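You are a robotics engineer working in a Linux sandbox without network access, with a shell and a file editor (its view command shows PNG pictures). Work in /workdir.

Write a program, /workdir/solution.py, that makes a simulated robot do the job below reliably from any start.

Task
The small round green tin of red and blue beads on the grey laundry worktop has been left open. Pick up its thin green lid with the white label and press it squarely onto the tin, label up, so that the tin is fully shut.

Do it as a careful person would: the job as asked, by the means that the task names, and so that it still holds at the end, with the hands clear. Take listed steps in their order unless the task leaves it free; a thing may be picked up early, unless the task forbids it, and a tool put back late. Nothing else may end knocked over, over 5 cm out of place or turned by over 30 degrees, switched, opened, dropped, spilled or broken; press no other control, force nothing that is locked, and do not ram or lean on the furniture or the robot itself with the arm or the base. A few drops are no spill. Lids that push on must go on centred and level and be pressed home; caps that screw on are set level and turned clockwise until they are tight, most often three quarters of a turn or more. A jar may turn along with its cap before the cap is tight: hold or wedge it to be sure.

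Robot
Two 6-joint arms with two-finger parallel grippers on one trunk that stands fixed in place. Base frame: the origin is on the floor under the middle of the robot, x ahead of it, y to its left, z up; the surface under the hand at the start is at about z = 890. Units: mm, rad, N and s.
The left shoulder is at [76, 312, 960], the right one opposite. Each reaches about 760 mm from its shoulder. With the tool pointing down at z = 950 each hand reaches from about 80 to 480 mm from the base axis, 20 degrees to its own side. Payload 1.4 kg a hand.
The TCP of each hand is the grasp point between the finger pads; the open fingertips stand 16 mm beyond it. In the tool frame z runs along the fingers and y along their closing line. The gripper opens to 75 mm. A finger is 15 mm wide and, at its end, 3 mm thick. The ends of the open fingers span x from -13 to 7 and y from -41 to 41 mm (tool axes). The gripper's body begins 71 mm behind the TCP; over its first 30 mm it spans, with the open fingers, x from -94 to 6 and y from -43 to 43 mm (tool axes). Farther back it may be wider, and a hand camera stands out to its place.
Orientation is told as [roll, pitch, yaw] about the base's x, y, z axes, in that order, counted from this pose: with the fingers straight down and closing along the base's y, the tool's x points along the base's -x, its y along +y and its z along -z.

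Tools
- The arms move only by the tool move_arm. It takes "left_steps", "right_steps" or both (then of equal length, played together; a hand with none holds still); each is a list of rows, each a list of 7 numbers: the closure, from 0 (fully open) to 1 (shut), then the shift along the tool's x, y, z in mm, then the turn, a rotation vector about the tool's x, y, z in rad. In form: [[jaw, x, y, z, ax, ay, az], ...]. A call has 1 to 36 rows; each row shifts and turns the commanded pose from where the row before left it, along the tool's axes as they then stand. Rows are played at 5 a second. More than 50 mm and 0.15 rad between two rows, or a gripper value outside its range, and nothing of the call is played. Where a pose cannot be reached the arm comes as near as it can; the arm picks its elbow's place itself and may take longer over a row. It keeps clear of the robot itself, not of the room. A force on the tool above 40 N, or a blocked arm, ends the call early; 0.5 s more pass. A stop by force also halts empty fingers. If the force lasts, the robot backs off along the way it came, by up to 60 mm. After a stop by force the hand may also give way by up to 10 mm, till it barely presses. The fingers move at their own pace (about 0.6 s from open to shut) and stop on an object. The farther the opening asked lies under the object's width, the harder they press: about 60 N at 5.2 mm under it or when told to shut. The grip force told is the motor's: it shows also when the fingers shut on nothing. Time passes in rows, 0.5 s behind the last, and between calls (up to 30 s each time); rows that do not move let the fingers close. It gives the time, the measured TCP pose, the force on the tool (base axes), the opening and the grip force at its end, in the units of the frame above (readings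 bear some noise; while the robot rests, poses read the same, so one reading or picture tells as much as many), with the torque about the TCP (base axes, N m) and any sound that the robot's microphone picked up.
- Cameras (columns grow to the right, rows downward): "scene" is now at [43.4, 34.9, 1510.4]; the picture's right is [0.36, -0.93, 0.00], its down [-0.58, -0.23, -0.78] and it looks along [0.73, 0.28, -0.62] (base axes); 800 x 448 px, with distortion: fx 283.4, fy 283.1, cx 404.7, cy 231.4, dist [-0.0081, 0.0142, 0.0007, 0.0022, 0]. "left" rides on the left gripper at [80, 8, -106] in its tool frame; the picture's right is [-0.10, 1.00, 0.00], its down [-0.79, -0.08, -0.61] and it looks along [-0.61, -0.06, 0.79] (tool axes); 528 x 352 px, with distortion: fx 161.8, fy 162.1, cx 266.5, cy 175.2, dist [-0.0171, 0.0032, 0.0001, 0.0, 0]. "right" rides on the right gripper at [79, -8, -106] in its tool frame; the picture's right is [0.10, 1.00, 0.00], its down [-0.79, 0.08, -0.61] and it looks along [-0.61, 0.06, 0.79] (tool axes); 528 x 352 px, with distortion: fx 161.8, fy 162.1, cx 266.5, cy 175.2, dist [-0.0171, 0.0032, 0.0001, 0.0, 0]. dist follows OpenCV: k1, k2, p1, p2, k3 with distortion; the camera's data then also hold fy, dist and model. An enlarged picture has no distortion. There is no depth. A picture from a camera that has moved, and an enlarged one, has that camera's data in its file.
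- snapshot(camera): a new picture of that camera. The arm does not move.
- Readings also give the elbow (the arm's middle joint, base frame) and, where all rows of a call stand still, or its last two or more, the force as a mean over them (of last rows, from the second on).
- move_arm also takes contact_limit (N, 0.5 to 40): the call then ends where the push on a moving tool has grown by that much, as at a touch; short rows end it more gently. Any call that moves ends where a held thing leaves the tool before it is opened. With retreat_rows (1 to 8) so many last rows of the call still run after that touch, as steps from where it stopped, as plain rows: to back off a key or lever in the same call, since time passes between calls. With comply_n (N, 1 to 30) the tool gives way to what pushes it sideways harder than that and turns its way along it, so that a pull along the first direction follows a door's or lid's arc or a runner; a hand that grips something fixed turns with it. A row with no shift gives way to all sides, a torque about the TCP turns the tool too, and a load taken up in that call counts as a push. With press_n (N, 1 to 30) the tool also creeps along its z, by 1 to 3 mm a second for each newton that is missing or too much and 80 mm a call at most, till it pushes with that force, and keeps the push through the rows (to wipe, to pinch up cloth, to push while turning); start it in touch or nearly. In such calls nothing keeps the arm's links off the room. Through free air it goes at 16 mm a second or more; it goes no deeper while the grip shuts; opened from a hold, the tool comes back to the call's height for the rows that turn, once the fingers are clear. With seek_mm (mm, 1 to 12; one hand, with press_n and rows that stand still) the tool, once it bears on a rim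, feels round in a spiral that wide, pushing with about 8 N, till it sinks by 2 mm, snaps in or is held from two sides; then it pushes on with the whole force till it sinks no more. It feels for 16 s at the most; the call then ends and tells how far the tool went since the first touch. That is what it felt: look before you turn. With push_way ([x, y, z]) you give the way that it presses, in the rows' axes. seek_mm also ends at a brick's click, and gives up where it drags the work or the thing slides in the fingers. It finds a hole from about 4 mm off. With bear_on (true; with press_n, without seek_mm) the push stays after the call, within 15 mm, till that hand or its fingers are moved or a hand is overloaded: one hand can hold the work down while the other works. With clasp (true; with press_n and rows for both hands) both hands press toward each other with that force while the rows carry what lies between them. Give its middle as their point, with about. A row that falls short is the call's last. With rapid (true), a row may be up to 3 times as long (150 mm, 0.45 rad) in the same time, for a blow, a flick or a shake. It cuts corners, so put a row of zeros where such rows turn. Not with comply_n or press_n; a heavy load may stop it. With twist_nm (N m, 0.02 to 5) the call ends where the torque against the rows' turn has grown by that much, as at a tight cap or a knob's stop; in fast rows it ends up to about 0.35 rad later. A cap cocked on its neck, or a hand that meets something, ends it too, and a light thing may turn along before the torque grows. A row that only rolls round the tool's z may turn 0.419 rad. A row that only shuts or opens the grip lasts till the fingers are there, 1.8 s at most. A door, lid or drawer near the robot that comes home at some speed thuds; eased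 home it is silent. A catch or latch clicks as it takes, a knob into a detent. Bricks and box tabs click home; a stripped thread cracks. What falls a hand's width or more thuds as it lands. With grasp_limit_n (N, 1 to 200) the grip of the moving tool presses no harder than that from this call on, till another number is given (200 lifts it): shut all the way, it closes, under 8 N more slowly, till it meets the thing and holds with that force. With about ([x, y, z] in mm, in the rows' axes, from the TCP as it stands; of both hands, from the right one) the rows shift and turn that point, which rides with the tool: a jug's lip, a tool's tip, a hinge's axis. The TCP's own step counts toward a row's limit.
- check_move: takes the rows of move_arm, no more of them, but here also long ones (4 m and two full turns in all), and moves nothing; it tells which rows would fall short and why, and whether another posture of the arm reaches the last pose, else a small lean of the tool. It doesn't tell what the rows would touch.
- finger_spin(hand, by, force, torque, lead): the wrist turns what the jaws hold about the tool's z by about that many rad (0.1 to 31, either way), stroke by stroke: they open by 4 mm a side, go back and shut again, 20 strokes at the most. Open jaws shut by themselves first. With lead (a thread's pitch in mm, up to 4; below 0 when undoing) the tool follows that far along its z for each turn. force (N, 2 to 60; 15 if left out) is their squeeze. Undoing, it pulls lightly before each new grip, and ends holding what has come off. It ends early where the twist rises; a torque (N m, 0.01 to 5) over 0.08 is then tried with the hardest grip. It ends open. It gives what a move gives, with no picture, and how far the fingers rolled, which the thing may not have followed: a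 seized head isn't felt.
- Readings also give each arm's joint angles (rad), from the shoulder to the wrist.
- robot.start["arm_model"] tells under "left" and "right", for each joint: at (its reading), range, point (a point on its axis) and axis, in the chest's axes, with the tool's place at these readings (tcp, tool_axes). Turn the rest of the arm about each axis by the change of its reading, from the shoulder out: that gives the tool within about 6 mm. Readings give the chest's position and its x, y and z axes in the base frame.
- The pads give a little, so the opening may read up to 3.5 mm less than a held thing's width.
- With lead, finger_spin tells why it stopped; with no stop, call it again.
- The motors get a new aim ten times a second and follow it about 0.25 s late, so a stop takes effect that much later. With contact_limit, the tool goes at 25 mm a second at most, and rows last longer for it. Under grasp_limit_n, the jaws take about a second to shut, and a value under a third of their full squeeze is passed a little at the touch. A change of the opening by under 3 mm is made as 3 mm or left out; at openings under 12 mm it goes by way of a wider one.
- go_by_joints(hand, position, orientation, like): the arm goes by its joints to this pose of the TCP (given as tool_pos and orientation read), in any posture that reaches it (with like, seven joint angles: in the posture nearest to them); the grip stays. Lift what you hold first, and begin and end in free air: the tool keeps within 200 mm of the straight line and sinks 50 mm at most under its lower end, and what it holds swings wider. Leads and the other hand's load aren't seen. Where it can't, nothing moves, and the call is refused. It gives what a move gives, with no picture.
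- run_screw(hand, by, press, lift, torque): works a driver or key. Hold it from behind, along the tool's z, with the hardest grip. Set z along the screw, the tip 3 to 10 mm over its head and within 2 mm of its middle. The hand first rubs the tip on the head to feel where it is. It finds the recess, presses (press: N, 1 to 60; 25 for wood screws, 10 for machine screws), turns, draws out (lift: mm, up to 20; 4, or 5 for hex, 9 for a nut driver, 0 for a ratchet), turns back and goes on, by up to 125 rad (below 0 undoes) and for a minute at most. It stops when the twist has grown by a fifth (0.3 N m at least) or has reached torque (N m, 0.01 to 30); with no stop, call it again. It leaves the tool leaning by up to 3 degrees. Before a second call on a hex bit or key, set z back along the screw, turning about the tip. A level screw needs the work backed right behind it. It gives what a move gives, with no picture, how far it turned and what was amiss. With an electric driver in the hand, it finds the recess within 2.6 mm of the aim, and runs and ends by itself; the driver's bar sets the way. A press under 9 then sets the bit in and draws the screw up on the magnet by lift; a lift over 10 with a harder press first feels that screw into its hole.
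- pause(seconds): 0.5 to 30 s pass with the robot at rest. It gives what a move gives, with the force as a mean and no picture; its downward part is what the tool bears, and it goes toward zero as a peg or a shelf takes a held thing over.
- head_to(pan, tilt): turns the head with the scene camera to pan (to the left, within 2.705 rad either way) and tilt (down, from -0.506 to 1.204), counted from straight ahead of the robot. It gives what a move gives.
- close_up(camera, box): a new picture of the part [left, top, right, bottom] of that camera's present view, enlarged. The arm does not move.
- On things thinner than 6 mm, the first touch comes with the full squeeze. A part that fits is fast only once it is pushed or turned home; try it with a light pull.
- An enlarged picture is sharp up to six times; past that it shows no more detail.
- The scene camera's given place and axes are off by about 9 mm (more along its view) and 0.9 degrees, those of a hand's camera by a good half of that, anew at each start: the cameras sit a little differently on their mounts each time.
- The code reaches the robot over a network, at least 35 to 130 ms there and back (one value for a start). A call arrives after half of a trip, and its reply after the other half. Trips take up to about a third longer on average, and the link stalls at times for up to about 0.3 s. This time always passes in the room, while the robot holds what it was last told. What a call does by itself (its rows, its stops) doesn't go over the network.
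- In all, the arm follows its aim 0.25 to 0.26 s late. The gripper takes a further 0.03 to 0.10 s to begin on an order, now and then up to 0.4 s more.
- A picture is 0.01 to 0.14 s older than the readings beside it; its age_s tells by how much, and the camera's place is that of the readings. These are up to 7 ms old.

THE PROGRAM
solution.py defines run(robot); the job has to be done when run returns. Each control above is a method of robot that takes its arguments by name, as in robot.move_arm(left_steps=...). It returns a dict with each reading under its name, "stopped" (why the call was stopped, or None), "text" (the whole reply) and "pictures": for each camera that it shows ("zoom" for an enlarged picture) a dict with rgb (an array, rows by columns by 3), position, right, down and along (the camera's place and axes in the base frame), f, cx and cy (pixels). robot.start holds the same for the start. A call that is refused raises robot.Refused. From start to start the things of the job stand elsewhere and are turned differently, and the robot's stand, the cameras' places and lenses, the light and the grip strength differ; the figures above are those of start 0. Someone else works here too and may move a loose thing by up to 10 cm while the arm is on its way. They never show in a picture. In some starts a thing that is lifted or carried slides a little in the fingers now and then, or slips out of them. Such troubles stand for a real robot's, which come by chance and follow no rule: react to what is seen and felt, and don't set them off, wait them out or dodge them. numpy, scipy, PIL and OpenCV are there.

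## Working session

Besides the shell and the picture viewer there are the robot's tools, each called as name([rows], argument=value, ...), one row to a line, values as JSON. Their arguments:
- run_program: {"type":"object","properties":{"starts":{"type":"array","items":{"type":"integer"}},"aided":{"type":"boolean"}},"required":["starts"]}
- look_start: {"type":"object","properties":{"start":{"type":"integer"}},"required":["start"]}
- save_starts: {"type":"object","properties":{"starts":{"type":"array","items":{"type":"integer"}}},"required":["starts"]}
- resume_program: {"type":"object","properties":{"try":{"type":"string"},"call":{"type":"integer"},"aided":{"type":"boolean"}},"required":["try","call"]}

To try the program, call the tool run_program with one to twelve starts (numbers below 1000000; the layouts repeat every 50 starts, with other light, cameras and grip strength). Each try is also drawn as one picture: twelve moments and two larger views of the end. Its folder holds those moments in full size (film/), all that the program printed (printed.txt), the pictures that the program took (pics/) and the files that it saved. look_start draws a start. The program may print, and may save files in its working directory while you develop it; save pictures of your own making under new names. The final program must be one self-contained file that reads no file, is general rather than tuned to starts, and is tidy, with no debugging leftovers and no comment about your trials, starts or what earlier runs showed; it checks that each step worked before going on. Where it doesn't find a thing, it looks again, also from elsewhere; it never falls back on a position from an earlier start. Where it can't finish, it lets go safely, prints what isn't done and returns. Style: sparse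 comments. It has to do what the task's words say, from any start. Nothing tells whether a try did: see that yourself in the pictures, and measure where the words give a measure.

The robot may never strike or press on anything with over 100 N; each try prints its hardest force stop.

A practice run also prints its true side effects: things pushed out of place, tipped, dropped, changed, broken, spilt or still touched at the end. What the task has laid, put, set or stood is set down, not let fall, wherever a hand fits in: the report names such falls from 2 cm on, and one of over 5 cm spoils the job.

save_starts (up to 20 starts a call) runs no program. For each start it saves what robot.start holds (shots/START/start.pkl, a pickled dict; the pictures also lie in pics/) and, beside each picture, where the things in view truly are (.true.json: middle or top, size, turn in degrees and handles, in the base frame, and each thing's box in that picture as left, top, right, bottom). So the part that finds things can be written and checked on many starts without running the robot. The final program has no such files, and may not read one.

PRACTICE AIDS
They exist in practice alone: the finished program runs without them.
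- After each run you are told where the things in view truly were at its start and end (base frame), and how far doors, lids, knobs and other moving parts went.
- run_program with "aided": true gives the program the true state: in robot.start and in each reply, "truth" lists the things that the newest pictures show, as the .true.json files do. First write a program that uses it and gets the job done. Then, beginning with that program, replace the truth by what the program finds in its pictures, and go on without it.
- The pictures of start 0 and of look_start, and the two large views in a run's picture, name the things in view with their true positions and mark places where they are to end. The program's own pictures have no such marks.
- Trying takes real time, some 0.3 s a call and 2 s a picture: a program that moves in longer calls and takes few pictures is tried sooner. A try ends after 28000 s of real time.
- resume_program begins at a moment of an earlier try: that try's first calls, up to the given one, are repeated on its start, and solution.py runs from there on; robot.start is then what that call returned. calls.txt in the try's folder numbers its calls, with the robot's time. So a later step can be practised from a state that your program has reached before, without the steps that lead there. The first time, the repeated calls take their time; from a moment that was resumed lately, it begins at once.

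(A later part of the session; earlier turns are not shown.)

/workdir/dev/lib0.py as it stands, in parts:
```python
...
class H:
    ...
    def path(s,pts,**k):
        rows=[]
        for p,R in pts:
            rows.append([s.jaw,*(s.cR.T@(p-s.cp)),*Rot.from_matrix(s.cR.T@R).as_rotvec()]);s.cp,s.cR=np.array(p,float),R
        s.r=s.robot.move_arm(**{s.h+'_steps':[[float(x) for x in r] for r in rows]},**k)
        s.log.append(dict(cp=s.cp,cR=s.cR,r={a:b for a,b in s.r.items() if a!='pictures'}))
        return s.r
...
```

run_program(starts=[30,31,32,33,34,35,36,37,38,39,40,41], aided=false)

```text
start 30: the program ran to its end; ended at 92 s after 76 calls; force stops 0; side effects: none; picture: runs/051_start30/film.png
truly, at the start (base frame, mm): small notions tin middle [640.0, -123.0, 899.0], turned 128.0 degrees; washing machine start button middle [354.0, -355.0, 760.0], slid to -0.0 (shut 0.0, open 2.0); washing machine power button middle [354.0, -250.0, 760.0], slid to -0.0 (shut 0.0, open 2.0); washing machine program dial middle [346.0, -95.0, 776.0], turned to -0.0 degrees (shut 0.0, open 315.0); washing machine soap drawer middle [437.0, 86.0, 770.0], slid to 0.0 (shut 0.0, open 200.0); thimble middle [567.0, -200.0, 900.0], turned 90.0 degrees; sock middle [597.0, 395.0, 895.0], its own corners (two of the hem, then the upper outer ends) [[749.0, 513.0, 899.0], [547.0, 470.0, 892.0], [482.0, 232.0, 893.0], [561.0, 218.0, 894.0]], the middle of its top edge [626.0, 438.0, 892.0], 100% lying open; notions tin lid middle [520.0, 70.0, 892.0], turned 90.0 degrees
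truly, at the end (base frame, mm): small notions tin middle [646.0, -122.0, 899.0], turned 126.0 degrees; washing machine soap drawer middle [437.0, 86.0, 770.0], slid to 0.0 (shut 0.0, open 200.0); washing machine start button middle [354.0, -355.0, 760.0], slid to -0.0 (shut 0.0, open 2.0); thimble middle [567.0, -200.0, 900.0], turned 90.0 degrees; sock middle [597.0, 395.0, 895.0], its own corners (two of the hem, then the upper outer ends) [[749.0, 513.0, 899.0], [547.0, 470.0, 892.0], [482.0, 232.0, 893.0], [561.0, 218.0, 894.0]], the middle of its top edge [626.0, 438.0, 892.0], 100% lying open; washing machine power button middle [354.0, -250.0, 760.0], slid to -0.0 (shut 0.0, open 2.0); washing machine program dial middle [346.0, -95.0, 776.0], turned to -0.0 degrees (shut 0.0, open 315.0); notions tin lid middle [646.0, -122.0, 911.0], turned 71.0 degrees
truly, parts that move: washing machine start button slides from 0 (shut) to 2 (open) mm: -0 at the start, -0 to -0 on the way, -0 at the end; washing machine power button slides from 0 (shut) to 2 (open) mm: -0 at the start, -0 to -0 on the way, -0 at the end; washing machine program dial turns from 0 (shut) to 315 (open) degrees: -0 at the start, -0 to -0 on the way, -0 at the end; washing machine soap drawer slides from 0 (shut) to 200 (open) mm: 0 at the start, 0 to 0 on the way, 0 at the end; washer water valve turns from 0 (shut) to 90 (open) degrees: 0 at the start, 0 to 0 on the way, 0 at the end
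The lid has snapped home and the tin is shut.

start 31: the program ran to its end; ended at 82 s after 64 calls; force stops 0; side effects: none; picture: runs/051_start31/film.png
truly, at the start (base frame, mm): small notions tin middle [556.0, 64.0, 899.0], turned 180.0 degrees; thimble middle [517.0, -200.0, 900.0], turned 90.0 degrees; sock middle [547.0, 395.0, 895.0], its own corners (two of the hem, then the upper outer ends) [[699.0, 513.0, 899.0], [497.0, 470.0, 892.0], [432.0, 232.0, 893.0], [511.0, 218.0, 894.0]], the middle of its top edge [576.0, 438.0, 892.0], 100% lying open; notions tin lid middle [470.0, 70.0, 892.0], turned 90.0 degrees; washing machine start button middle [304.0, -355.0, 760.0], slid to -0.0 (shut 0.0, open 2.0); washing machine power button middle [304.0, -250.0, 760.0], slid to -0.0 (shut 0.0, open 2.0); washing machine soap drawer middle [387.0, 86.0, 770.0], slid to 0.0 (shut 0.0, open 200.0); laundry capsule middle [795.0, -183.0, 898.0], turned 151.0 degrees; laundry capsule middle [793.0, -122.0, 899.0], turned 131.0 degrees; washing machine program dial middle [296.0, -95.0, 776.0], turned to -0.0 degrees (shut 0.0, open 315.0); laundry capsule middle [800.0, -57.0, 898.0], turned 111.0 degrees; laundry capsule middle [793.0, 0.0, 899.0], turned 90.0 degrees
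truly, at the end (base frame, mm): small notions tin middle [555.0, 65.0, 899.0], turned 180.0 degrees; thimble middle [517.0, -200.0, 900.0], turned 90.0 degrees; sock middle [547.0, 395.0, 895.0], its own corners (two of the hem, then the upper outer ends) [[699.0, 513.0, 899.0], [497.0, 470.0, 892.0], [432.0, 232.0, 893.0], [511.0, 218.0, 894.0]], the middle of its top edge [576.0, 438.0, 892.0], 100% lying open; washing machine start button middle [304.0, -355.0, 760.0], slid to -0.0 (shut 0.0, open 2.0); washing machine power button middle [304.0, -250.0, 760.0], slid to -0.0 (shut 0.0, open 2.0); laundry capsule middle [795.0, -183.0, 898.0], turned 151.0 degrees; notions tin lid middle [555.0, 65.0, 911.0], turned 94.0 degrees; laundry capsule middle [793.0, -122.0, 899.0], turned 131.0 degrees; washing machine soap drawer middle [387.0, 86.0, 770.0], slid to 0.0 (shut 0.0, open 200.0); washing machine program dial middle [296.0, -95.0, 776.0], turned to -0.0 degrees (shut 0.0, open 315.0); laundry capsule middle [800.0, -57.0, 898.0], turned 111.0 degrees; laundry capsule middle [793.0, 0.0, 899.0], turned 90.0 degrees
truly, parts that move: washing machine start button slides from 0 (shut) to 2 (open) mm: -0 at the start, -0 to -0 on the way, -0 at the end; washing machine power button slides from 0 (shut) to 2 (open) mm: -0 at the start, -0 to -0 on the way, -0 at the end; washing machine soap drawer slides from 0 (shut) to 200 (open) mm: 0 at the start, 0 to 0 on the way, 0 at the end; washing machine program dial turns from 0 (shut) to 315 (open) degrees: -0 at the start, -0 to -0 on the way, -0 at the end; washer water valve turns from 0 (shut) to 90 (open) degrees: 0 at the start, 0 to 0 on the way, 0 at the end
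The lid has snapped home and the tin is shut.

start 32: the program ran to its end; ended at 62 s after 55 calls; force stops 0; side effects: none; picture: runs/051_start32/film.png
truly, at the start (base frame, mm): small notions tin middle [403.0, 5.0, 899.0], turned -157.0 degrees; thimble middle [517.0, -200.0, 900.0], turned 90.0 degrees; sock middle [547.0, 395.0, 895.0], its own corners (two of the hem, then the upper outer ends) [[699.0, 513.0, 899.0], [497.0, 470.0, 892.0], [432.0, 232.0, 893.0], [511.0, 218.0, 894.0]], the middle of its top edge [576.0, 438.0, 892.0], 100% lying open; notions tin lid middle [470.0, 70.0, 892.0], turned 90.0 degrees; washing machine power button middle [304.0, -250.0, 760.0], slid to -0.0 (shut 0.0, open 2.0); washing machine start button middle [304.0, -355.0, 760.0], slid to -0.0 (shut 0.0, open 2.0); laundry capsule middle [795.0, -183.0, 898.0], turned 151.0 degrees; washing machine soap drawer middle [387.0, 86.0, 770.0], slid to 0.0 (shut 0.0, open 200.0); laundry capsule middle [793.0, -122.0, 899.0], turned 131.0 degrees; washing machine program dial middle [296.0, -95.0, 776.0], turned to -0.0 degrees (shut 0.0, open 315.0); laundry capsule middle [800.0, -57.0, 898.0], turned 111.0 degrees; laundry capsule middle [793.0, 0.0, 899.0], turned 90.0 degrees
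truly, at the end (base frame, mm): small notions tin middle [406.0, 4.0, 899.0], turned -157.0 degrees; thimble middle [517.0, -200.0, 900.0], turned 90.0 degrees; sock middle [547.0, 395.0, 895.0], its own corners (two of the hem, then the upper outer ends) [[699.0, 513.0, 899.0], [497.0, 470.0, 892.0], [432.0, 232.0, 893.0], [511.0, 218.0, 894.0]], the middle of its top edge [576.0, 438.0, 892.0], 100% lying open; washing machine power button middle [304.0, -250.0, 760.0], slid to -0.0 (shut 0.0, open 2.0); notions tin lid middle [406.0, 4.0, 911.0], turned 79.0 degrees; washing machine start button middle [304.0, -355.0, 760.0], slid to -0.0 (shut 0.0, open 2.0); laundry capsule middle [795.0, -183.0, 898.0], turned 151.0 degrees; laundry capsule middle [793.0, -122.0, 899.0], turned 131.0 degrees; washing machine soap drawer middle [387.0, 86.0, 770.0], slid to 0.0 (shut 0.0, open 200.0); washing machine program dial middle [296.0, -95.0, 776.0], turned to -0.0 degrees (shut 0.0, open 315.0); laundry capsule middle [800.0, -57.0, 898.0], turned 111.0 degrees; laundry capsule middle [793.0, 0.0, 899.0], turned 90.0 degrees
truly, parts that move: washing machine power button slides from 0 (shut) to 2 (open) mm: -0 at the start, -0 to -0 on the way, -0 at the end; washing machine start button slides from 0 (shut) to 2 (open) mm: -0 at the start, -0 to -0 on the way, -0 at the end; washing machine soap drawer slides from 0 (shut) to 200 (open) mm: 0 at the start, 0 to 0 on the way, 0 at the end; washing machine program dial turns from 0 (shut) to 315 (open) degrees: -0 at the start, -0 to -0 on the way, -0 at the end; washer water valve turns from 0 (shut) to 90 (open) degrees: 0 at the start, 0 to 0 on the way, 0 at the end
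The lid has snapped home and the tin is shut.

start 33: the program ran to its end; ended at 77 s after 63 calls; force stops 0; side effects: none; picture: runs/051_start33/film.png
truly, at the start (base frame, mm): small notions tin middle [465.0, -134.0, 899.0], turned 50.0 degrees; thimble middle [517.0, -200.0, 900.0], turned 90.0 degrees; sock middle [547.0, 395.0, 895.0], its own corners (two of the hem, then the upper outer ends) [[699.0, 513.0, 899.0], [497.0, 470.0, 892.0], [432.0, 232.0, 893.0], [511.0, 218.0, 894.0]], the middle of its top edge [576.0, 438.0, 892.0], 100% lying open; washing machine power button middle [304.0, -250.0, 760.0], slid to -0.0 (shut 0.0, open 2.0); washing machine start button middle [304.0, -355.0, 760.0], slid to -0.0 (shut 0.0, open 2.0); laundry capsule middle [795.0, -183.0, 898.0], turned 151.0 degrees; laundry capsule middle [793.0, -122.0, 899.0], turned 131.0 degrees; washing machine program dial middle [296.0, -95.0, 776.0], turned to -0.0 degrees (shut 0.0, open 315.0); notions tin lid middle [470.0, 70.0, 892.0], turned 90.0 degrees; laundry capsule middle [800.0, -57.0, 898.0], turned 111.0 degrees; laundry capsule middle [793.0, 0.0, 899.0], turned 90.0 degrees
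truly, at the end (base frame, mm): small notions tin middle [465.0, -134.0, 899.0], turned 51.0 degrees; thimble middle [517.0, -200.0, 900.0], turned 90.0 degrees; notions tin lid middle [465.0, -134.0, 911.0], turned 71.0 degrees; washing machine start button middle [304.0, -355.0, 760.0], slid to -0.0 (shut 0.0, open 2.0); washing machine power button middle [304.0, -250.0, 760.0], slid to -0.0 (shut 0.0, open 2.0); sock middle [547.0, 395.0, 895.0], its own corners (two of the hem, then the upper outer ends) [[699.0, 513.0, 899.0], [497.0, 470.0, 892.0], [432.0, 232.0, 893.0], [511.0, 218.0, 894.0]], the middle of its top edge [576.0, 438.0, 892.0], 100% lying open; washing machine program dial middle [296.0, -95.0, 776.0], turned to -0.0 degrees (shut 0.0, open 315.0)
truly, parts that move: washing machine power button slides from 0 (shut) to 2 (open) mm: -0 at the start, -0 to -0 on the way, -0 at the end; washing machine start button slides from 0 (shut) to 2 (open) mm: -0 at the start, -0 to -0 on the way, -0 at the end; washing machine program dial turns from 0 (shut) to 315 (open) degrees: -0 at the start, -0 to -0 on the way, -0 at the end; washing machine soap drawer slides from 0 (shut) to 200 (open) mm: 0 at the start, 0 to 0 on the way, 0 at the end; washer water valve turns from 0 (shut) to 90 (open) degrees: 0 at the start, 0 to 0 on the way, 0 at the end
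The lid has snapped home and the tin is shut.

start 34: the program ran to its end; ended at 76 s after 63 calls; force stops 0; side effects: none; picture: runs/051_start34/film.png
truly, at the start (base frame, mm): small notions tin middle [550.0, -125.0, 899.0], turned 168.0 degrees; thimble middle [517.0, -200.0, 900.0], turned 90.0 degrees; sock middle [547.0, 395.0, 895.0], its own corners (two of the hem, then the upper outer ends) [[699.0, 513.0, 899.0], [497.0, 470.0, 892.0], [432.0, 232.0, 893.0], [511.0, 218.0, 894.0]], the middle of its top edge [576.0, 438.0, 892.0], 100% lying open; notions tin lid middle [470.0, 70.0, 892.0], turned 90.0 degrees; washing machine start button middle [304.0, -355.0, 760.0], slid to -0.0 (shut 0.0, open 2.0); washing machine power button middle [304.0, -250.0, 760.0], slid to -0.0 (shut 0.0, open 2.0); laundry capsule middle [795.0, -183.0, 898.0], turned 151.0 degrees; washing machine soap drawer middle [387.0, 86.0, 770.0], slid to 0.0 (shut 0.0, open 200.0); laundry capsule middle [793.0, -122.0, 899.0], turned 131.0 degrees; washing machine program dial middle [296.0, -95.0, 776.0], turned to -0.0 degrees (shut 0.0, open 315.0); laundry capsule middle [800.0, -57.0, 898.0], turned 111.0 degrees; laundry capsule middle [793.0, 0.0, 899.0], turned 90.0 degrees
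truly, at the end (base frame, mm): small notions tin middle [547.0, -126.0, 899.0], turned 171.0 degrees; thimble middle [517.0, -200.0, 900.0], turned 90.0 degrees; sock middle [547.0, 395.0, 895.0], its own corners (two of the hem, then the upper outer ends) [[699.0, 513.0, 899.0], [497.0, 470.0, 892.0], [432.0, 232.0, 893.0], [511.0, 218.0, 894.0]], the middle of its top edge [576.0, 438.0, 892.0], 100% lying open; washing machine start button middle [304.0, -355.0, 760.0], slid to -0.0 (shut 0.0, open 2.0); washing machine power button middle [304.0, -250.0, 760.0], slid to -0.0 (shut 0.0, open 2.0); notions tin lid middle [547.0, -126.0, 911.0], turned 67.0 degrees; washing machine soap drawer middle [387.0, 86.0, 770.0], slid to 0.0 (shut 0.0, open 200.0); washing machine program dial middle [296.0, -95.0, 776.0], turned to -0.0 degrees (shut 0.0, open 315.0)
truly, parts that move: washing machine start button slides from 0 (shut) to 2 (open) mm: -0 at the start, -0 to -0 on the way, -0 at the end; washing machine power button slides from 0 (shut) to 2 (open) mm: -0 at the start, -0 to -0 on the way, -0 at the end; washing machine soap drawer slides from 0 (shut) to 200 (open) mm: 0 at the start, 0 to 0 on the way, 0 at the end; washing machine program dial turns from 0 (shut) to 315 (open) degrees: -0 at the start, -0 to -0 on the way, -0 at the end; washer water valve turns from 0 (shut) to 90 (open) degrees: 0 at the start, 0 to 0 on the way, 0 at the end
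The lid has snapped home and the tin is shut.

start 35: the program ran to its end; ended at 83 s after 86 calls; force stops 0; side effects: none; picture: runs/051_start35/film.png
truly, at the start (base frame, mm): small notions tin middle [639.0, -83.0, 899.0], turned -138.0 degrees; thimble middle [517.0, -200.0, 900.0], turned 90.0 degrees; sock middle [547.0, 395.0, 895.0], its own corners (two of the hem, then the upper outer ends) [[699.0, 513.0, 899.0], [497.0, 470.0, 892.0], [432.0, 232.0, 893.0], [511.0, 218.0, 894.0]], the middle of its top edge [576.0, 438.0, 892.0], 100% lying open; notions tin lid middle [470.0, 70.0, 892.0], turned 90.0 degrees; washing machine power button middle [304.0, -250.0, 760.0], slid to -0.0 (shut 0.0, open 2.0); washing machine start button middle [304.0, -355.0, 760.0], slid to -0.0 (shut 0.0, open 2.0); washing machine soap drawer middle [387.0, 86.0, 770.0], slid to 0.0 (shut 0.0, open 200.0); laundry capsule middle [795.0, -183.0, 898.0], turned 151.0 degrees; laundry capsule middle [793.0, -122.0, 899.0], turned 131.0 degrees; washing machine program dial middle [296.0, -95.0, 776.0], turned to -0.0 degrees (shut 0.0, open 315.0); laundry capsule middle [800.0, -57.0, 898.0], turned 111.0 degrees; laundry capsule middle [793.0, 0.0, 899.0], turned 90.0 degrees
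truly, at the end (base frame, mm): small notions tin middle [641.0, -83.0, 899.0], turned -137.0 degrees; thimble middle [517.0, -200.0, 900.0], turned 90.0 degrees; sock middle [547.0, 395.0, 895.0], its own corners (two of the hem, then the upper outer ends) [[699.0, 513.0, 899.0], [497.0, 470.0, 892.0], [432.0, 232.0, 893.0], [511.0, 218.0, 894.0]], the middle of its top edge [576.0, 438.0, 892.0], 100% lying open; washing machine start button middle [304.0, -355.0, 760.0], slid to -0.0 (shut 0.0, open 2.0); washing machine power button middle [304.0, -250.0, 760.0], slid to -0.0 (shut 0.0, open 2.0); washing machine soap drawer middle [387.0, 86.0, 770.0], slid to 0.0 (shut 0.0, open 200.0); washing machine program dial middle [296.0, -95.0, 776.0], turned to -0.0 degrees (shut 0.0, open 315.0); notions tin lid middle [641.0, -83.0, 911.0], turned 68.0 degrees
truly, parts that move: washing machine power button slides from 0 (shut) to 2 (open) mm: -0 at the start, -0 to -0 on the way, -0 at the end; washing machine start button slides from 0 (shut) to 2 (open) mm: -0 at the start, -0 to -0 on the way, -0 at the end; washing machine soap drawer slides from 0 (shut) to 200 (open) mm: 0 at the start, 0 to 0 on the way, 0 at the end; washing machine program dial turns from 0 (shut) to 315 (open) degrees: -0 at the start, -0 to -0 on the way, -0 at the end; washer water valve turns from 0 (shut) to 90 (open) degrees: 0 at the start, 0 to 0 on the way, 0 at the end
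The lid has snapped home and the tin is shut.

start 36: the program ran to its end; ended at 61 s after 65 calls; force stops 0; side effects: none; picture: runs/051_start36/film.png
truly, at the start (base frame, mm): small notions tin middle [506.0, -2.0, 899.0], turned 165.0 degrees; thimble middle [517.0, -200.0, 900.0], turned 90.0 degrees; sock middle [547.0, 395.0, 895.0], its own corners (two of the hem, then the upper outer ends) [[699.0, 513.0, 899.0], [497.0, 470.0, 892.0], [432.0, 232.0, 893.0], [511.0, 218.0, 894.0]], the middle of its top edge [576.0, 438.0, 892.0], 100% lying open; notions tin lid middle [470.0, 70.0, 892.0], turned 90.0 degrees; washing machine power button middle [304.0, -250.0, 760.0], slid to -0.0 (shut 0.0, open 2.0); washing machine start button middle [304.0, -355.0, 760.0], slid to -0.0 (shut 0.0, open 2.0); laundry capsule middle [795.0, -183.0, 898.0], turned 151.0 degrees; washing machine soap drawer middle [387.0, 86.0, 770.0], slid to 0.0 (shut 0.0, open 200.0); laundry capsule middle [793.0, -122.0, 899.0], turned 131.0 degrees; washing machine program dial middle [296.0, -95.0, 776.0], turned to -0.0 degrees (shut 0.0, open 315.0); laundry capsule middle [800.0, -57.0, 898.0], turned 111.0 degrees; laundry capsule middle [793.0, 0.0, 899.0], turned 90.0 degrees
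truly, at the end (base frame, mm): small notions tin middle [504.0, 0.0, 899.0], turned 164.0 degrees; thimble middle [517.0, -200.0, 900.0], turned 90.0 degrees; sock middle [547.0, 395.0, 895.0], its own corners (two of the hem, then the upper outer ends) [[699.0, 513.0, 899.0], [497.0, 470.0, 892.0], [432.0, 232.0, 893.0], [511.0, 218.0, 894.0]], the middle of its top edge [576.0, 438.0, 892.0], 100% lying open; notions tin lid middle [504.0, 0.0, 911.0], turned 85.0 degrees; washing machine power button middle [304.0, -250.0, 760.0], slid to -0.0 (shut 0.0, open 2.0); washing machine start button middle [304.0, -355.0, 760.0], slid to -0.0 (shut 0.0, open 2.0); laundry capsule middle [795.0, -183.0, 898.0], turned 151.0 degrees; laundry capsule middle [793.0, -122.0, 899.0], turned 131.0 degrees; washing machine soap drawer middle [387.0, 86.0, 770.0], slid to 0.0 (shut 0.0, open 200.0); washing machine program dial middle [296.0, -95.0, 776.0], turned to -0.0 degrees (shut 0.0, open 315.0); laundry capsule middle [800.0, -57.0, 898.0], turned 111.0 degrees; laundry capsule middle [793.0, 0.0, 899.0], turned 90.0 degrees
truly, parts that move: washing machine power button slides from 0 (shut) to 2 (open) mm: -0 at the start, -0 to -0 on the way, -0 at the end; washing machine start button slides from 0 (shut) to 2 (open) mm: -0 at the start, -0 to -0 on the way, -0 at the end; washing machine soap drawer slides from 0 (shut) to 200 (open) mm: 0 at the start, 0 to 0 on the way, 0 at the end; washing machine program dial turns from 0 (shut) to 315 (open) degrees: -0 at the start, -0 to -0 on the way, -0 at the end; washer water valve turns from 0 (shut) to 90 (open) degrees: 0 at the start, 0 to 0 on the way, 0 at the end
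The lid has snapped home and the tin is shut.

start 37: the program ran to its end; ended at 84 s after 66 calls; force stops 0; side effects: none; picture: runs/051_start37/film.png
truly, at the start (base frame, mm): small notions tin middle [661.0, -130.0, 899.0], turned 21.0 degrees; washing machine power button middle [354.0, -300.0, 760.0], slid to -0.0 (shut 0.0, open 2.0); washing machine start button middle [354.0, -405.0, 760.0], slid to -0.0 (shut 0.0, open 2.0); washing machine program dial middle [346.0, -145.0, 776.0], turned to -0.0 degrees (shut 0.0, open 315.0); thimble middle [567.0, -250.0, 900.0], turned 90.0 degrees; sock middle [597.0, 345.0, 895.0], its own corners (two of the hem, then the upper outer ends) [[749.0, 463.0, 899.0], [547.0, 420.0, 892.0], [482.0, 182.0, 893.0], [561.0, 168.0, 894.0]], the middle of its top edge [626.0, 388.0, 892.0], 100% lying open; washing machine soap drawer middle [437.0, 36.0, 770.0], slid to 0.0 (shut 0.0, open 200.0); notions tin lid middle [520.0, 20.0, 892.0], turned 90.0 degrees; right laundry door middle [377.0, 425.0, 476.0], turned to 0.0 degrees (shut 0.0, open 90.0)
truly, at the end (base frame, mm): small notions tin middle [661.0, -130.0, 899.0], turned 22.0 degrees; thimble middle [567.0, -250.0, 900.0], turned 90.0 degrees; sock middle [597.0, 345.0, 895.0], its own corners (two of the hem, then the upper outer ends) [[749.0, 463.0, 899.0], [547.0, 420.0, 892.0], [482.0, 182.0, 893.0], [561.0, 168.0, 894.0]], the middle of its top edge [626.0, 388.0, 892.0], 100% lying open; washing machine power button middle [354.0, -300.0, 760.0], slid to -0.0 (shut 0.0, open 2.0); washing machine start button middle [354.0, -405.0, 760.0], slid to -0.0 (shut 0.0, open 2.0); washing machine soap drawer middle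 [437.0, 36.0, 770.0], slid to 0.0 (shut 0.0, open 200.0); washing machine program dial middle [346.0, -145.0, 776.0], turned to -0.0 degrees (shut 0.0, open 315.0); notions tin lid middle [661.0, -130.0, 911.0], turned 65.0 degrees; right laundry door middle [377.0, 425.0, 476.0], turned to 0.0 degrees (shut 0.0, open 90.0)
truly, parts that move: washing machine power button slides from 0 (shut) to 2 (open) mm: -0 at the start, -0 to -0 on the way, -0 at the end; washing machine start button slides from 0 (shut) to 2 (open) mm: -0 at the start, -0 to -0 on the way, -0 at the end; washing machine program dial turns from 0 (shut) to 315 (open) degrees: -0 at the start, -0 to -0 on the way, -0 at the end; washing machine soap drawer slides from 0 (shut) to 200 (open) mm: 0 at the start, 0 to 0 on the way, 0 at the end; right laundry door turns from 0 (shut) to 90 (open) degrees: 0 at the start, 0 to 0 on the way, 0 at the end; washer water valve turns from 0 (shut) to 90 (open) degrees: 0 at the start, 0 to 0 on the way, 0 at the end
The lid has snapped home and the tin is shut.

start 38: the program ran to its end; ended at 75 s after 70 calls; force stops 0; side effects: none; picture: runs/051_start38/film.png
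truly, at the start (base frame, mm): small notions tin middle [621.0, -79.0, 899.0], turned 33.0 degrees; thimble middle [517.0, -250.0, 900.0], turned 90.0 degrees; sock middle [547.0, 345.0, 895.0], its own corners (two of the hem, then the upper outer ends) [[699.0, 463.0, 899.0], [497.0, 420.0, 892.0], [432.0, 182.0, 893.0], [511.0, 168.0, 894.0]], the middle of its top edge [576.0, 388.0, 892.0], 100% lying open; washing machine power button middle [304.0, -300.0, 760.0], slid to -0.0 (shut 0.0, open 2.0); laundry capsule middle [795.0, -233.0, 898.0], turned 151.0 degrees; washing machine start button middle [304.0, -405.0, 760.0], slid to -0.0 (shut 0.0, open 2.0); notions tin lid middle [470.0, 20.0, 892.0], turned 90.0 degrees; laundry capsule middle [793.0, -172.0, 899.0], turned 131.0 degrees; washing machine program dial middle [296.0, -145.0, 776.0], turned to -0.0 degrees (shut 0.0, open 315.0); washing machine soap drawer middle [387.0, 36.0, 770.0], slid to 0.0 (shut 0.0, open 200.0); laundry capsule middle [800.0, -107.0, 898.0], turned 111.0 degrees; laundry capsule middle [793.0, -50.0, 899.0], turned 90.0 degrees
truly, at the end (base frame, mm): small notions tin middle [618.0, -79.0, 899.0], turned 34.0 degrees; thimble middle [517.0, -250.0, 900.0], turned 90.0 degrees; sock middle [547.0, 345.0, 895.0], its own corners (two of the hem, then the upper outer ends) [[699.0, 463.0, 899.0], [497.0, 420.0, 892.0], [432.0, 182.0, 893.0], [511.0, 168.0, 894.0]], the middle of its top edge [576.0, 388.0, 892.0], 100% lying open; washing machine power button middle [304.0, -300.0, 760.0], slid to -0.0 (shut 0.0, open 2.0); washing machine start button middle [304.0, -405.0, 760.0], slid to -0.0 (shut 0.0, open 2.0); washing machine program dial middle [296.0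, -145.0, 776.0], turned to -0.0 degrees (shut 0.0, open 315.0); washing machine soap drawer middle [387.0, 36.0, 770.0], slid to 0.0 (shut 0.0, open 200.0); notions tin lid middle [618.0, -79.0, 911.0], turned 75.0 degrees
truly, parts that move: washing machine power button slides from 0 (shut) to 2 (open) mm: -0 at the start, -0 to -0 on the way, -0 at the end; washing machine start button slides from 0 (shut) to 2 (open) mm: -0 at the start, -0 to -0 on the way, -0 at the end; washing machine program dial turns from 0 (shut) to 315 (open) degrees: -0 at the start, -0 to -0 on the way, -0 at the end; washing machine soap drawer slides from 0 (shut) to 200 (open) mm: 0 at the start, 0 to 0 on the way, 0 at the end; washer water valve turns from 0 (shut) to 90 (open) degrees: 0 at the start, 0 to 0 on the way, 0 at the end
The lid has snapped home and the tin is shut.

start 39: the program ran to its end; ended at 75 s after 71 calls; force stops 0; side effects: none; picture: runs/051_start39/film.png
truly, at the start (base frame, mm): small notions tin middle [508.0, -39.0, 899.0], turned -99.0 degrees; washing machine start button middle [404.0, -355.0, 760.0], slid to -0.0 (shut 0.0, open 2.0); washing machine power button middle [404.0, -250.0, 760.0], slid to -0.0 (shut 0.0, open 2.0); washing machine program dial middle [396.0, -95.0, 776.0], turned to -0.0 degrees (shut 0.0, open 315.0); washing machine soap drawer middle [487.0, 86.0, 770.0], slid to 0.0 (shut 0.0, open 200.0); thimble middle [617.0, -200.0, 900.0], turned 90.0 degrees; sock middle [647.0, 395.0, 895.0], its own corners (two of the hem, then the upper outer ends) [[799.0, 513.0, 899.0], [597.0, 470.0, 892.0], [532.0, 232.0, 893.0], [611.0, 218.0, 894.0]], the middle of its top edge [676.0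, 438.0, 892.0], 100% lying open; notions tin lid middle [570.0, 70.0, 892.0], turned 90.0 degrees
truly, at the end (base frame, mm): small notions tin middle [509.0, -40.0, 899.0], turned -100.0 degrees; washing machine start button middle [404.0, -355.0, 760.0], slid to -0.0 (shut 0.0, open 2.0); washing machine power button middle [404.0, -250.0, 760.0], slid to -0.0 (shut 0.0, open 2.0); washing machine program dial middle [396.0, -95.0, 776.0], turned to -0.0 degrees (shut 0.0, open 315.0); thimble middle [617.0, -200.0, 900.0], turned 90.0 degrees; sock middle [647.0, 395.0, 895.0], its own corners (two of the hem, then the upper outer ends) [[799.0, 513.0, 899.0], [597.0, 470.0, 892.0], [532.0, 232.0, 893.0], [611.0, 218.0, 894.0]], the middle of its top edge [676.0, 438.0, 892.0], 100% lying open; notions tin lid middle [509.0, -40.0, 911.0], turned 77.0 degrees; washing machine soap drawer middle [487.0, 86.0, 770.0], slid to 0.0 (shut 0.0, open 200.0)
truly, parts that move: washing machine start button slides from 0 (shut) to 2 (open) mm: -0 at the start, -0 to -0 on the way, -0 at the end; washing machine power button slides from 0 (shut) to 2 (open) mm: -0 at the start, -0 to -0 on the way, -0 at the end; washing machine program dial turns from 0 (shut) to 315 (open) degrees: -0 at the start, -0 to -0 on the way, -0 at the end; washing machine soap drawer slides from 0 (shut) to 200 (open) mm: 0 at the start, 0 to 0 on the way, 0 at the end; washer water valve turns from 0 (shut) to 90 (open) degrees: 0 at the start, 0 to 0 on the way, 0 at the end
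The lid has snapped home and the tin is shut.

start 40: the program ran to its end; ended at 81 s after 62 calls; force stops 0; side effects: none; picture: runs/051_start40/film.png
truly, at the start (base frame, mm): small notions tin middle [473.0, -33.0, 899.0], turned -124.0 degrees; washing machine power button middle [354.0, -250.0, 760.0], slid to -0.0 (shut 0.0, open 2.0); washing machine start button middle [354.0, -355.0, 760.0], slid to -0.0 (shut 0.0, open 2.0); washing machine program dial middle [346.0, -95.0, 776.0], turned to -0.0 degrees (shut 0.0, open 315.0); thimble middle [567.0, -200.0, 900.0], turned 90.0 degrees; washing machine soap drawer middle [437.0, 86.0, 770.0], slid to 0.0 (shut 0.0, open 200.0); sock middle [597.0, 395.0, 895.0], its own corners (two of the hem, then the upper outer ends) [[749.0, 513.0, 899.0], [547.0, 470.0, 892.0], [482.0, 232.0, 893.0], [561.0, 218.0, 894.0]], the middle of its top edge [626.0, 438.0, 892.0], 100% lying open; notions tin lid middle [520.0, 70.0, 892.0], turned 90.0 degrees
truly, at the end (base frame, mm): small notions tin middle [473.0, -33.0, 899.0], turned -124.0 degrees; washing machine power button middle [354.0, -250.0, 760.0], slid to -0.0 (shut 0.0, open 2.0); washing machine start button middle [354.0, -355.0, 760.0], slid to -0.0 (shut 0.0, open 2.0); washing machine program dial middle [346.0, -95.0, 776.0], turned to -0.0 degrees (shut 0.0, open 315.0); thimble middle [567.0, -200.0, 900.0], turned 90.0 degrees; sock middle [597.0, 395.0, 895.0], its own corners (two of the hem, then the upper outer ends) [[749.0, 513.0, 899.0], [547.0, 470.0, 892.0], [482.0, 232.0, 893.0], [561.0, 218.0, 894.0]], the middle of its top edge [626.0, 438.0, 892.0], 100% lying open; notions tin lid middle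 [473.0, -33.0, 911.0], turned 78.0 degrees; washing machine soap drawer middle [437.0, 86.0, 770.0], slid to 0.0 (shut 0.0, open 200.0)
truly, parts that move: washing machine power button slides from 0 (shut) to 2 (open) mm: -0 at the start, -0 to -0 on the way, -0 at the end; washing machine start button slides from 0 (shut) to 2 (open) mm: -0 at the start, -0 to -0 on the way, -0 at the end; washing machine program dial turns from 0 (shut) to 315 (open) degrees: -0 at the start, -0 to -0 on the way, -0 at the end; washing machine soap drawer slides from 0 (shut) to 200 (open) mm: 0 at the start, 0 to 0 on the way, 0 at the end; washer water valve turns from 0 (shut) to 90 (open) degrees: 0 at the start, 0 to 0 on the way, 0 at the end
The lid has snapped home and the tin is shut.

start 41: the program ran to its end; ended at 70 s after 62 calls; force stops 0; side effects: none; picture: runs/051_start41/film.png
truly, at the start (base frame, mm): small notions tin middle [497.0, -118.0, 899.0], turned 173.0 degrees; washing machine power button middle [354.0, -300.0, 760.0], slid to -0.0 (shut 0.0, open 2.0); washing machine start button middle [354.0, -405.0, 760.0], slid to -0.0 (shut 0.0, open 2.0); washing machine program dial middle [346.0, -145.0, 776.0], turned to -0.0 degrees (shut 0.0, open 315.0); thimble middle [567.0, -250.0, 900.0], turned 90.0 degrees; sock middle [597.0, 345.0, 895.0], its own corners (two of the hem, then the upper outer ends) [[749.0, 463.0, 899.0], [547.0, 420.0, 892.0], [482.0, 182.0, 893.0], [561.0, 168.0, 894.0]], the middle of its top edge [626.0, 388.0, 892.0], 100% lying open; washing machine soap drawer middle [437.0, 36.0, 770.0], slid to 0.0 (shut 0.0, open 200.0); notions tin lid middle [520.0, 20.0, 892.0], turned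 90.0 degrees; right laundry door middle [377.0, 425.0, 476.0], turned to 0.0 degrees (shut 0.0, open 90.0)
truly, at the end (base frame, mm): small notions tin middle [496.0, -119.0, 899.0], turned 173.0 degrees; thimble middle [567.0, -250.0, 900.0], turned 90.0 degrees; sock middle [597.0, 345.0, 895.0], its own corners (two of the hem, then the upper outer ends) [[749.0, 463.0, 899.0], [547.0, 420.0, 892.0], [482.0, 182.0, 893.0], [561.0, 168.0, 894.0]], the middle of its top edge [626.0, 388.0, 892.0], 100% lying open; notions tin lid middle [496.0, -119.0, 911.0], turned 76.0 degrees; washing machine power button middle [354.0, -300.0, 760.0], slid to -0.0 (shut 0.0, open 2.0); washing machine start button middle [354.0, -405.0, 760.0], slid to -0.0 (shut 0.0, open 2.0); washing machine soap drawer middle [437.0, 36.0, 770.0], slid to 0.0 (shut 0.0, open 200.0); washing machine program dial middle [346.0, -145.0, 776.0], turned to -0.0 degrees (shut 0.0, open 315.0); right laundry door middle [377.0, 425.0, 476.0], turned to 0.0 degrees (shut 0.0, open 90.0)
truly, parts that move: washing machine power button slides from 0 (shut) to 2 (open) mm: -0 at the start, -0 to -0 on the way, -0 at the end; washing machine start button slides from 0 (shut) to 2 (open) mm: -0 at the start, -0 to -0 on the way, -0 at the end; washing machine program dial turns from 0 (shut) to 315 (open) degrees: -0 at the start, -0 to -0 on the way, -0 at the end; washing machine soap drawer slides from 0 (shut) to 200 (open) mm: 0 at the start, 0 to 0 on the way, 0 at the end; right laundry door turns from 0 (shut) to 90 (open) degrees: 0 at the start, 0 to 0 on the way, 0 at the end; washer water valve turns from 0 (shut) to 90 (open) degrees: 0 at the start, 0 to 0 on the way, 0 at the end
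The lid has snapped home and the tin is shut.
```

View /workdir/runs/051_start30/film.png

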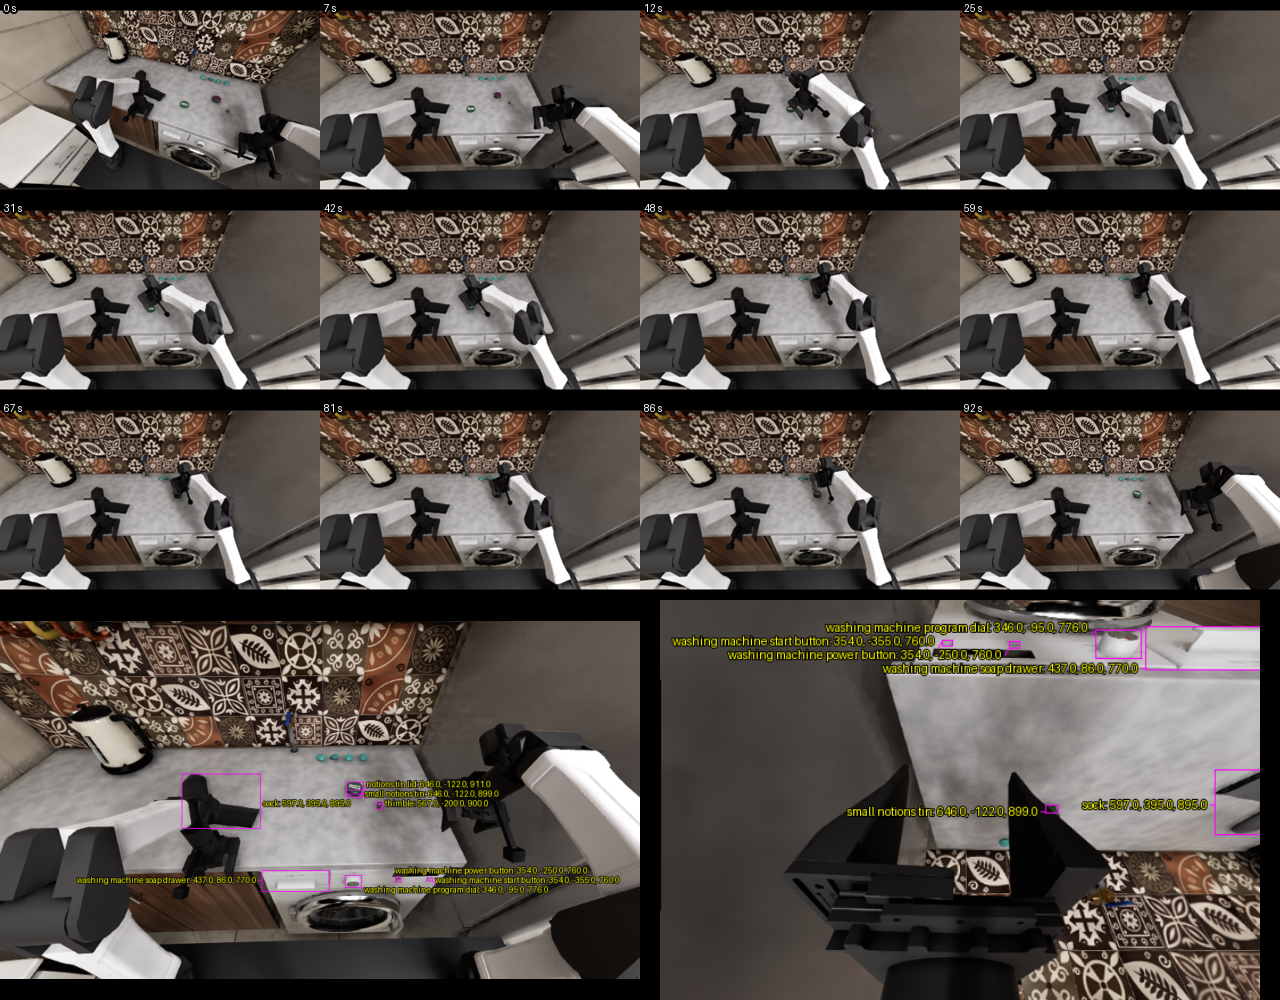

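```bash
cd /workdir; for d in runs/051_start*; do echo "$d: $(cat $d/printed.txt | tr '\n' '|')"; done; ls runs/051_start30 runs/051_start30/pics | head -70; sed -n 1,12p runs/051_start30/calls.txt | cut -c1-250
```

```text
runs/051_start30: The lid has snapped home and the tin is shut.|
runs/051_start31: The lid has snapped home and the tin is shut.|
runs/051_start32: The lid has snapped home and the tin is shut.|
runs/051_start33: The lid has snapped home and the tin is shut.|
runs/051_start34: The lid has snapped home and the tin is shut.|
runs/051_start35: The lid has snapped home and the tin is shut.|
runs/051_start36: The lid has snapped home and the tin is shut.|
runs/051_start37: The lid has snapped home and the tin is shut.|
runs/051_start38: The lid has snapped home and the tin is shut.|
runs/051_start39: The lid has snapped home and the tin is shut.|
runs/051_start40: The lid has snapped home and the tin is shut.|
runs/051_start41: The lid has snapped home and the tin is shut.|
runs/051_start30:
calls.txt
film
film.png
pics
printed.txt
solution.py

runs/051_start30/pics:
000_left.json
000_left.png
000_right.json
000_right.png
000_scene.json
000_scene.png
002_scene.json
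002_scene.png
003_zoom.json
003_zoom.png
004_zoom.json
004_zoom.png
011_zoom.json
011_zoom.png
014_zoom.json
014_zoom.png
015_right.json
015_right.png
016_zoom.json
016_zoom.png
017_right.json
017_right.png
018_zoom.json
018_zoom.png
022_zoom.json
022_zoom.png
026_zoom.json
026_zoom.png
030_zoom.json
030_zoom.png
032_zoom.json
032_zoom.png
035_zoom.json
035_zoom.png
039_zoom.json
039_zoom.png
041_zoom.json
041_zoom.png
043_zoom.json
043_zoom.png
052_zoom.json
052_zoom.png
057_zoom.json
057_zoom.png
060_zoom.json
060_zoom.png
065_zoom.json
065_zoom.png
067_zoom.json
067_zoom.png
071_zoom.json
071_zoom.png
072_zoom.json
072_zoom.png
083_zoom.json
083_zoom.png
084_zoom.json
084_zoom.png
1 1.4 s head_to
2 1.5 s snapshot
3 1.8 s close_up
4 2.1 s close_up
5 6.6 s move_arm
6 7.7 s pause
7 11.2 s move_arm
8 12.3 s pause
9 12.4 s close_up
10 13.7 s move_arm
11 14.8 s pause
12 14.9 s close_up
```

```bash
cd /workdir; cat > dev/ends.py <<'E'
import sys,glob,os
from PIL import Image, ImageDraw
ds=sorted(glob.glob(f'/workdir/runs/{sys.argv[1]}_start*'))
W,H=396,264
im=Image.new('RGB',(W*4,H*((len(ds)+3)//4)))
for i,d in enumerate(ds):
    f=sorted(glob.glob(d+'/pics/*_zoom.png'))[-1]
    t=Image.open(f).convert('RGB').resize((W,H),Image.LANCZOS)
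    ImageDraw.Draw(t).text((4,4),os.path.basename(d),fill=(255,255,0))
    im.paste(t,(W*(i%4),H*(i//4)))
im.save(f'/workdir/dev/ends_{sys.argv[1]}.png')
E
python dev/ends.py 051
```

```text
(no output)
```

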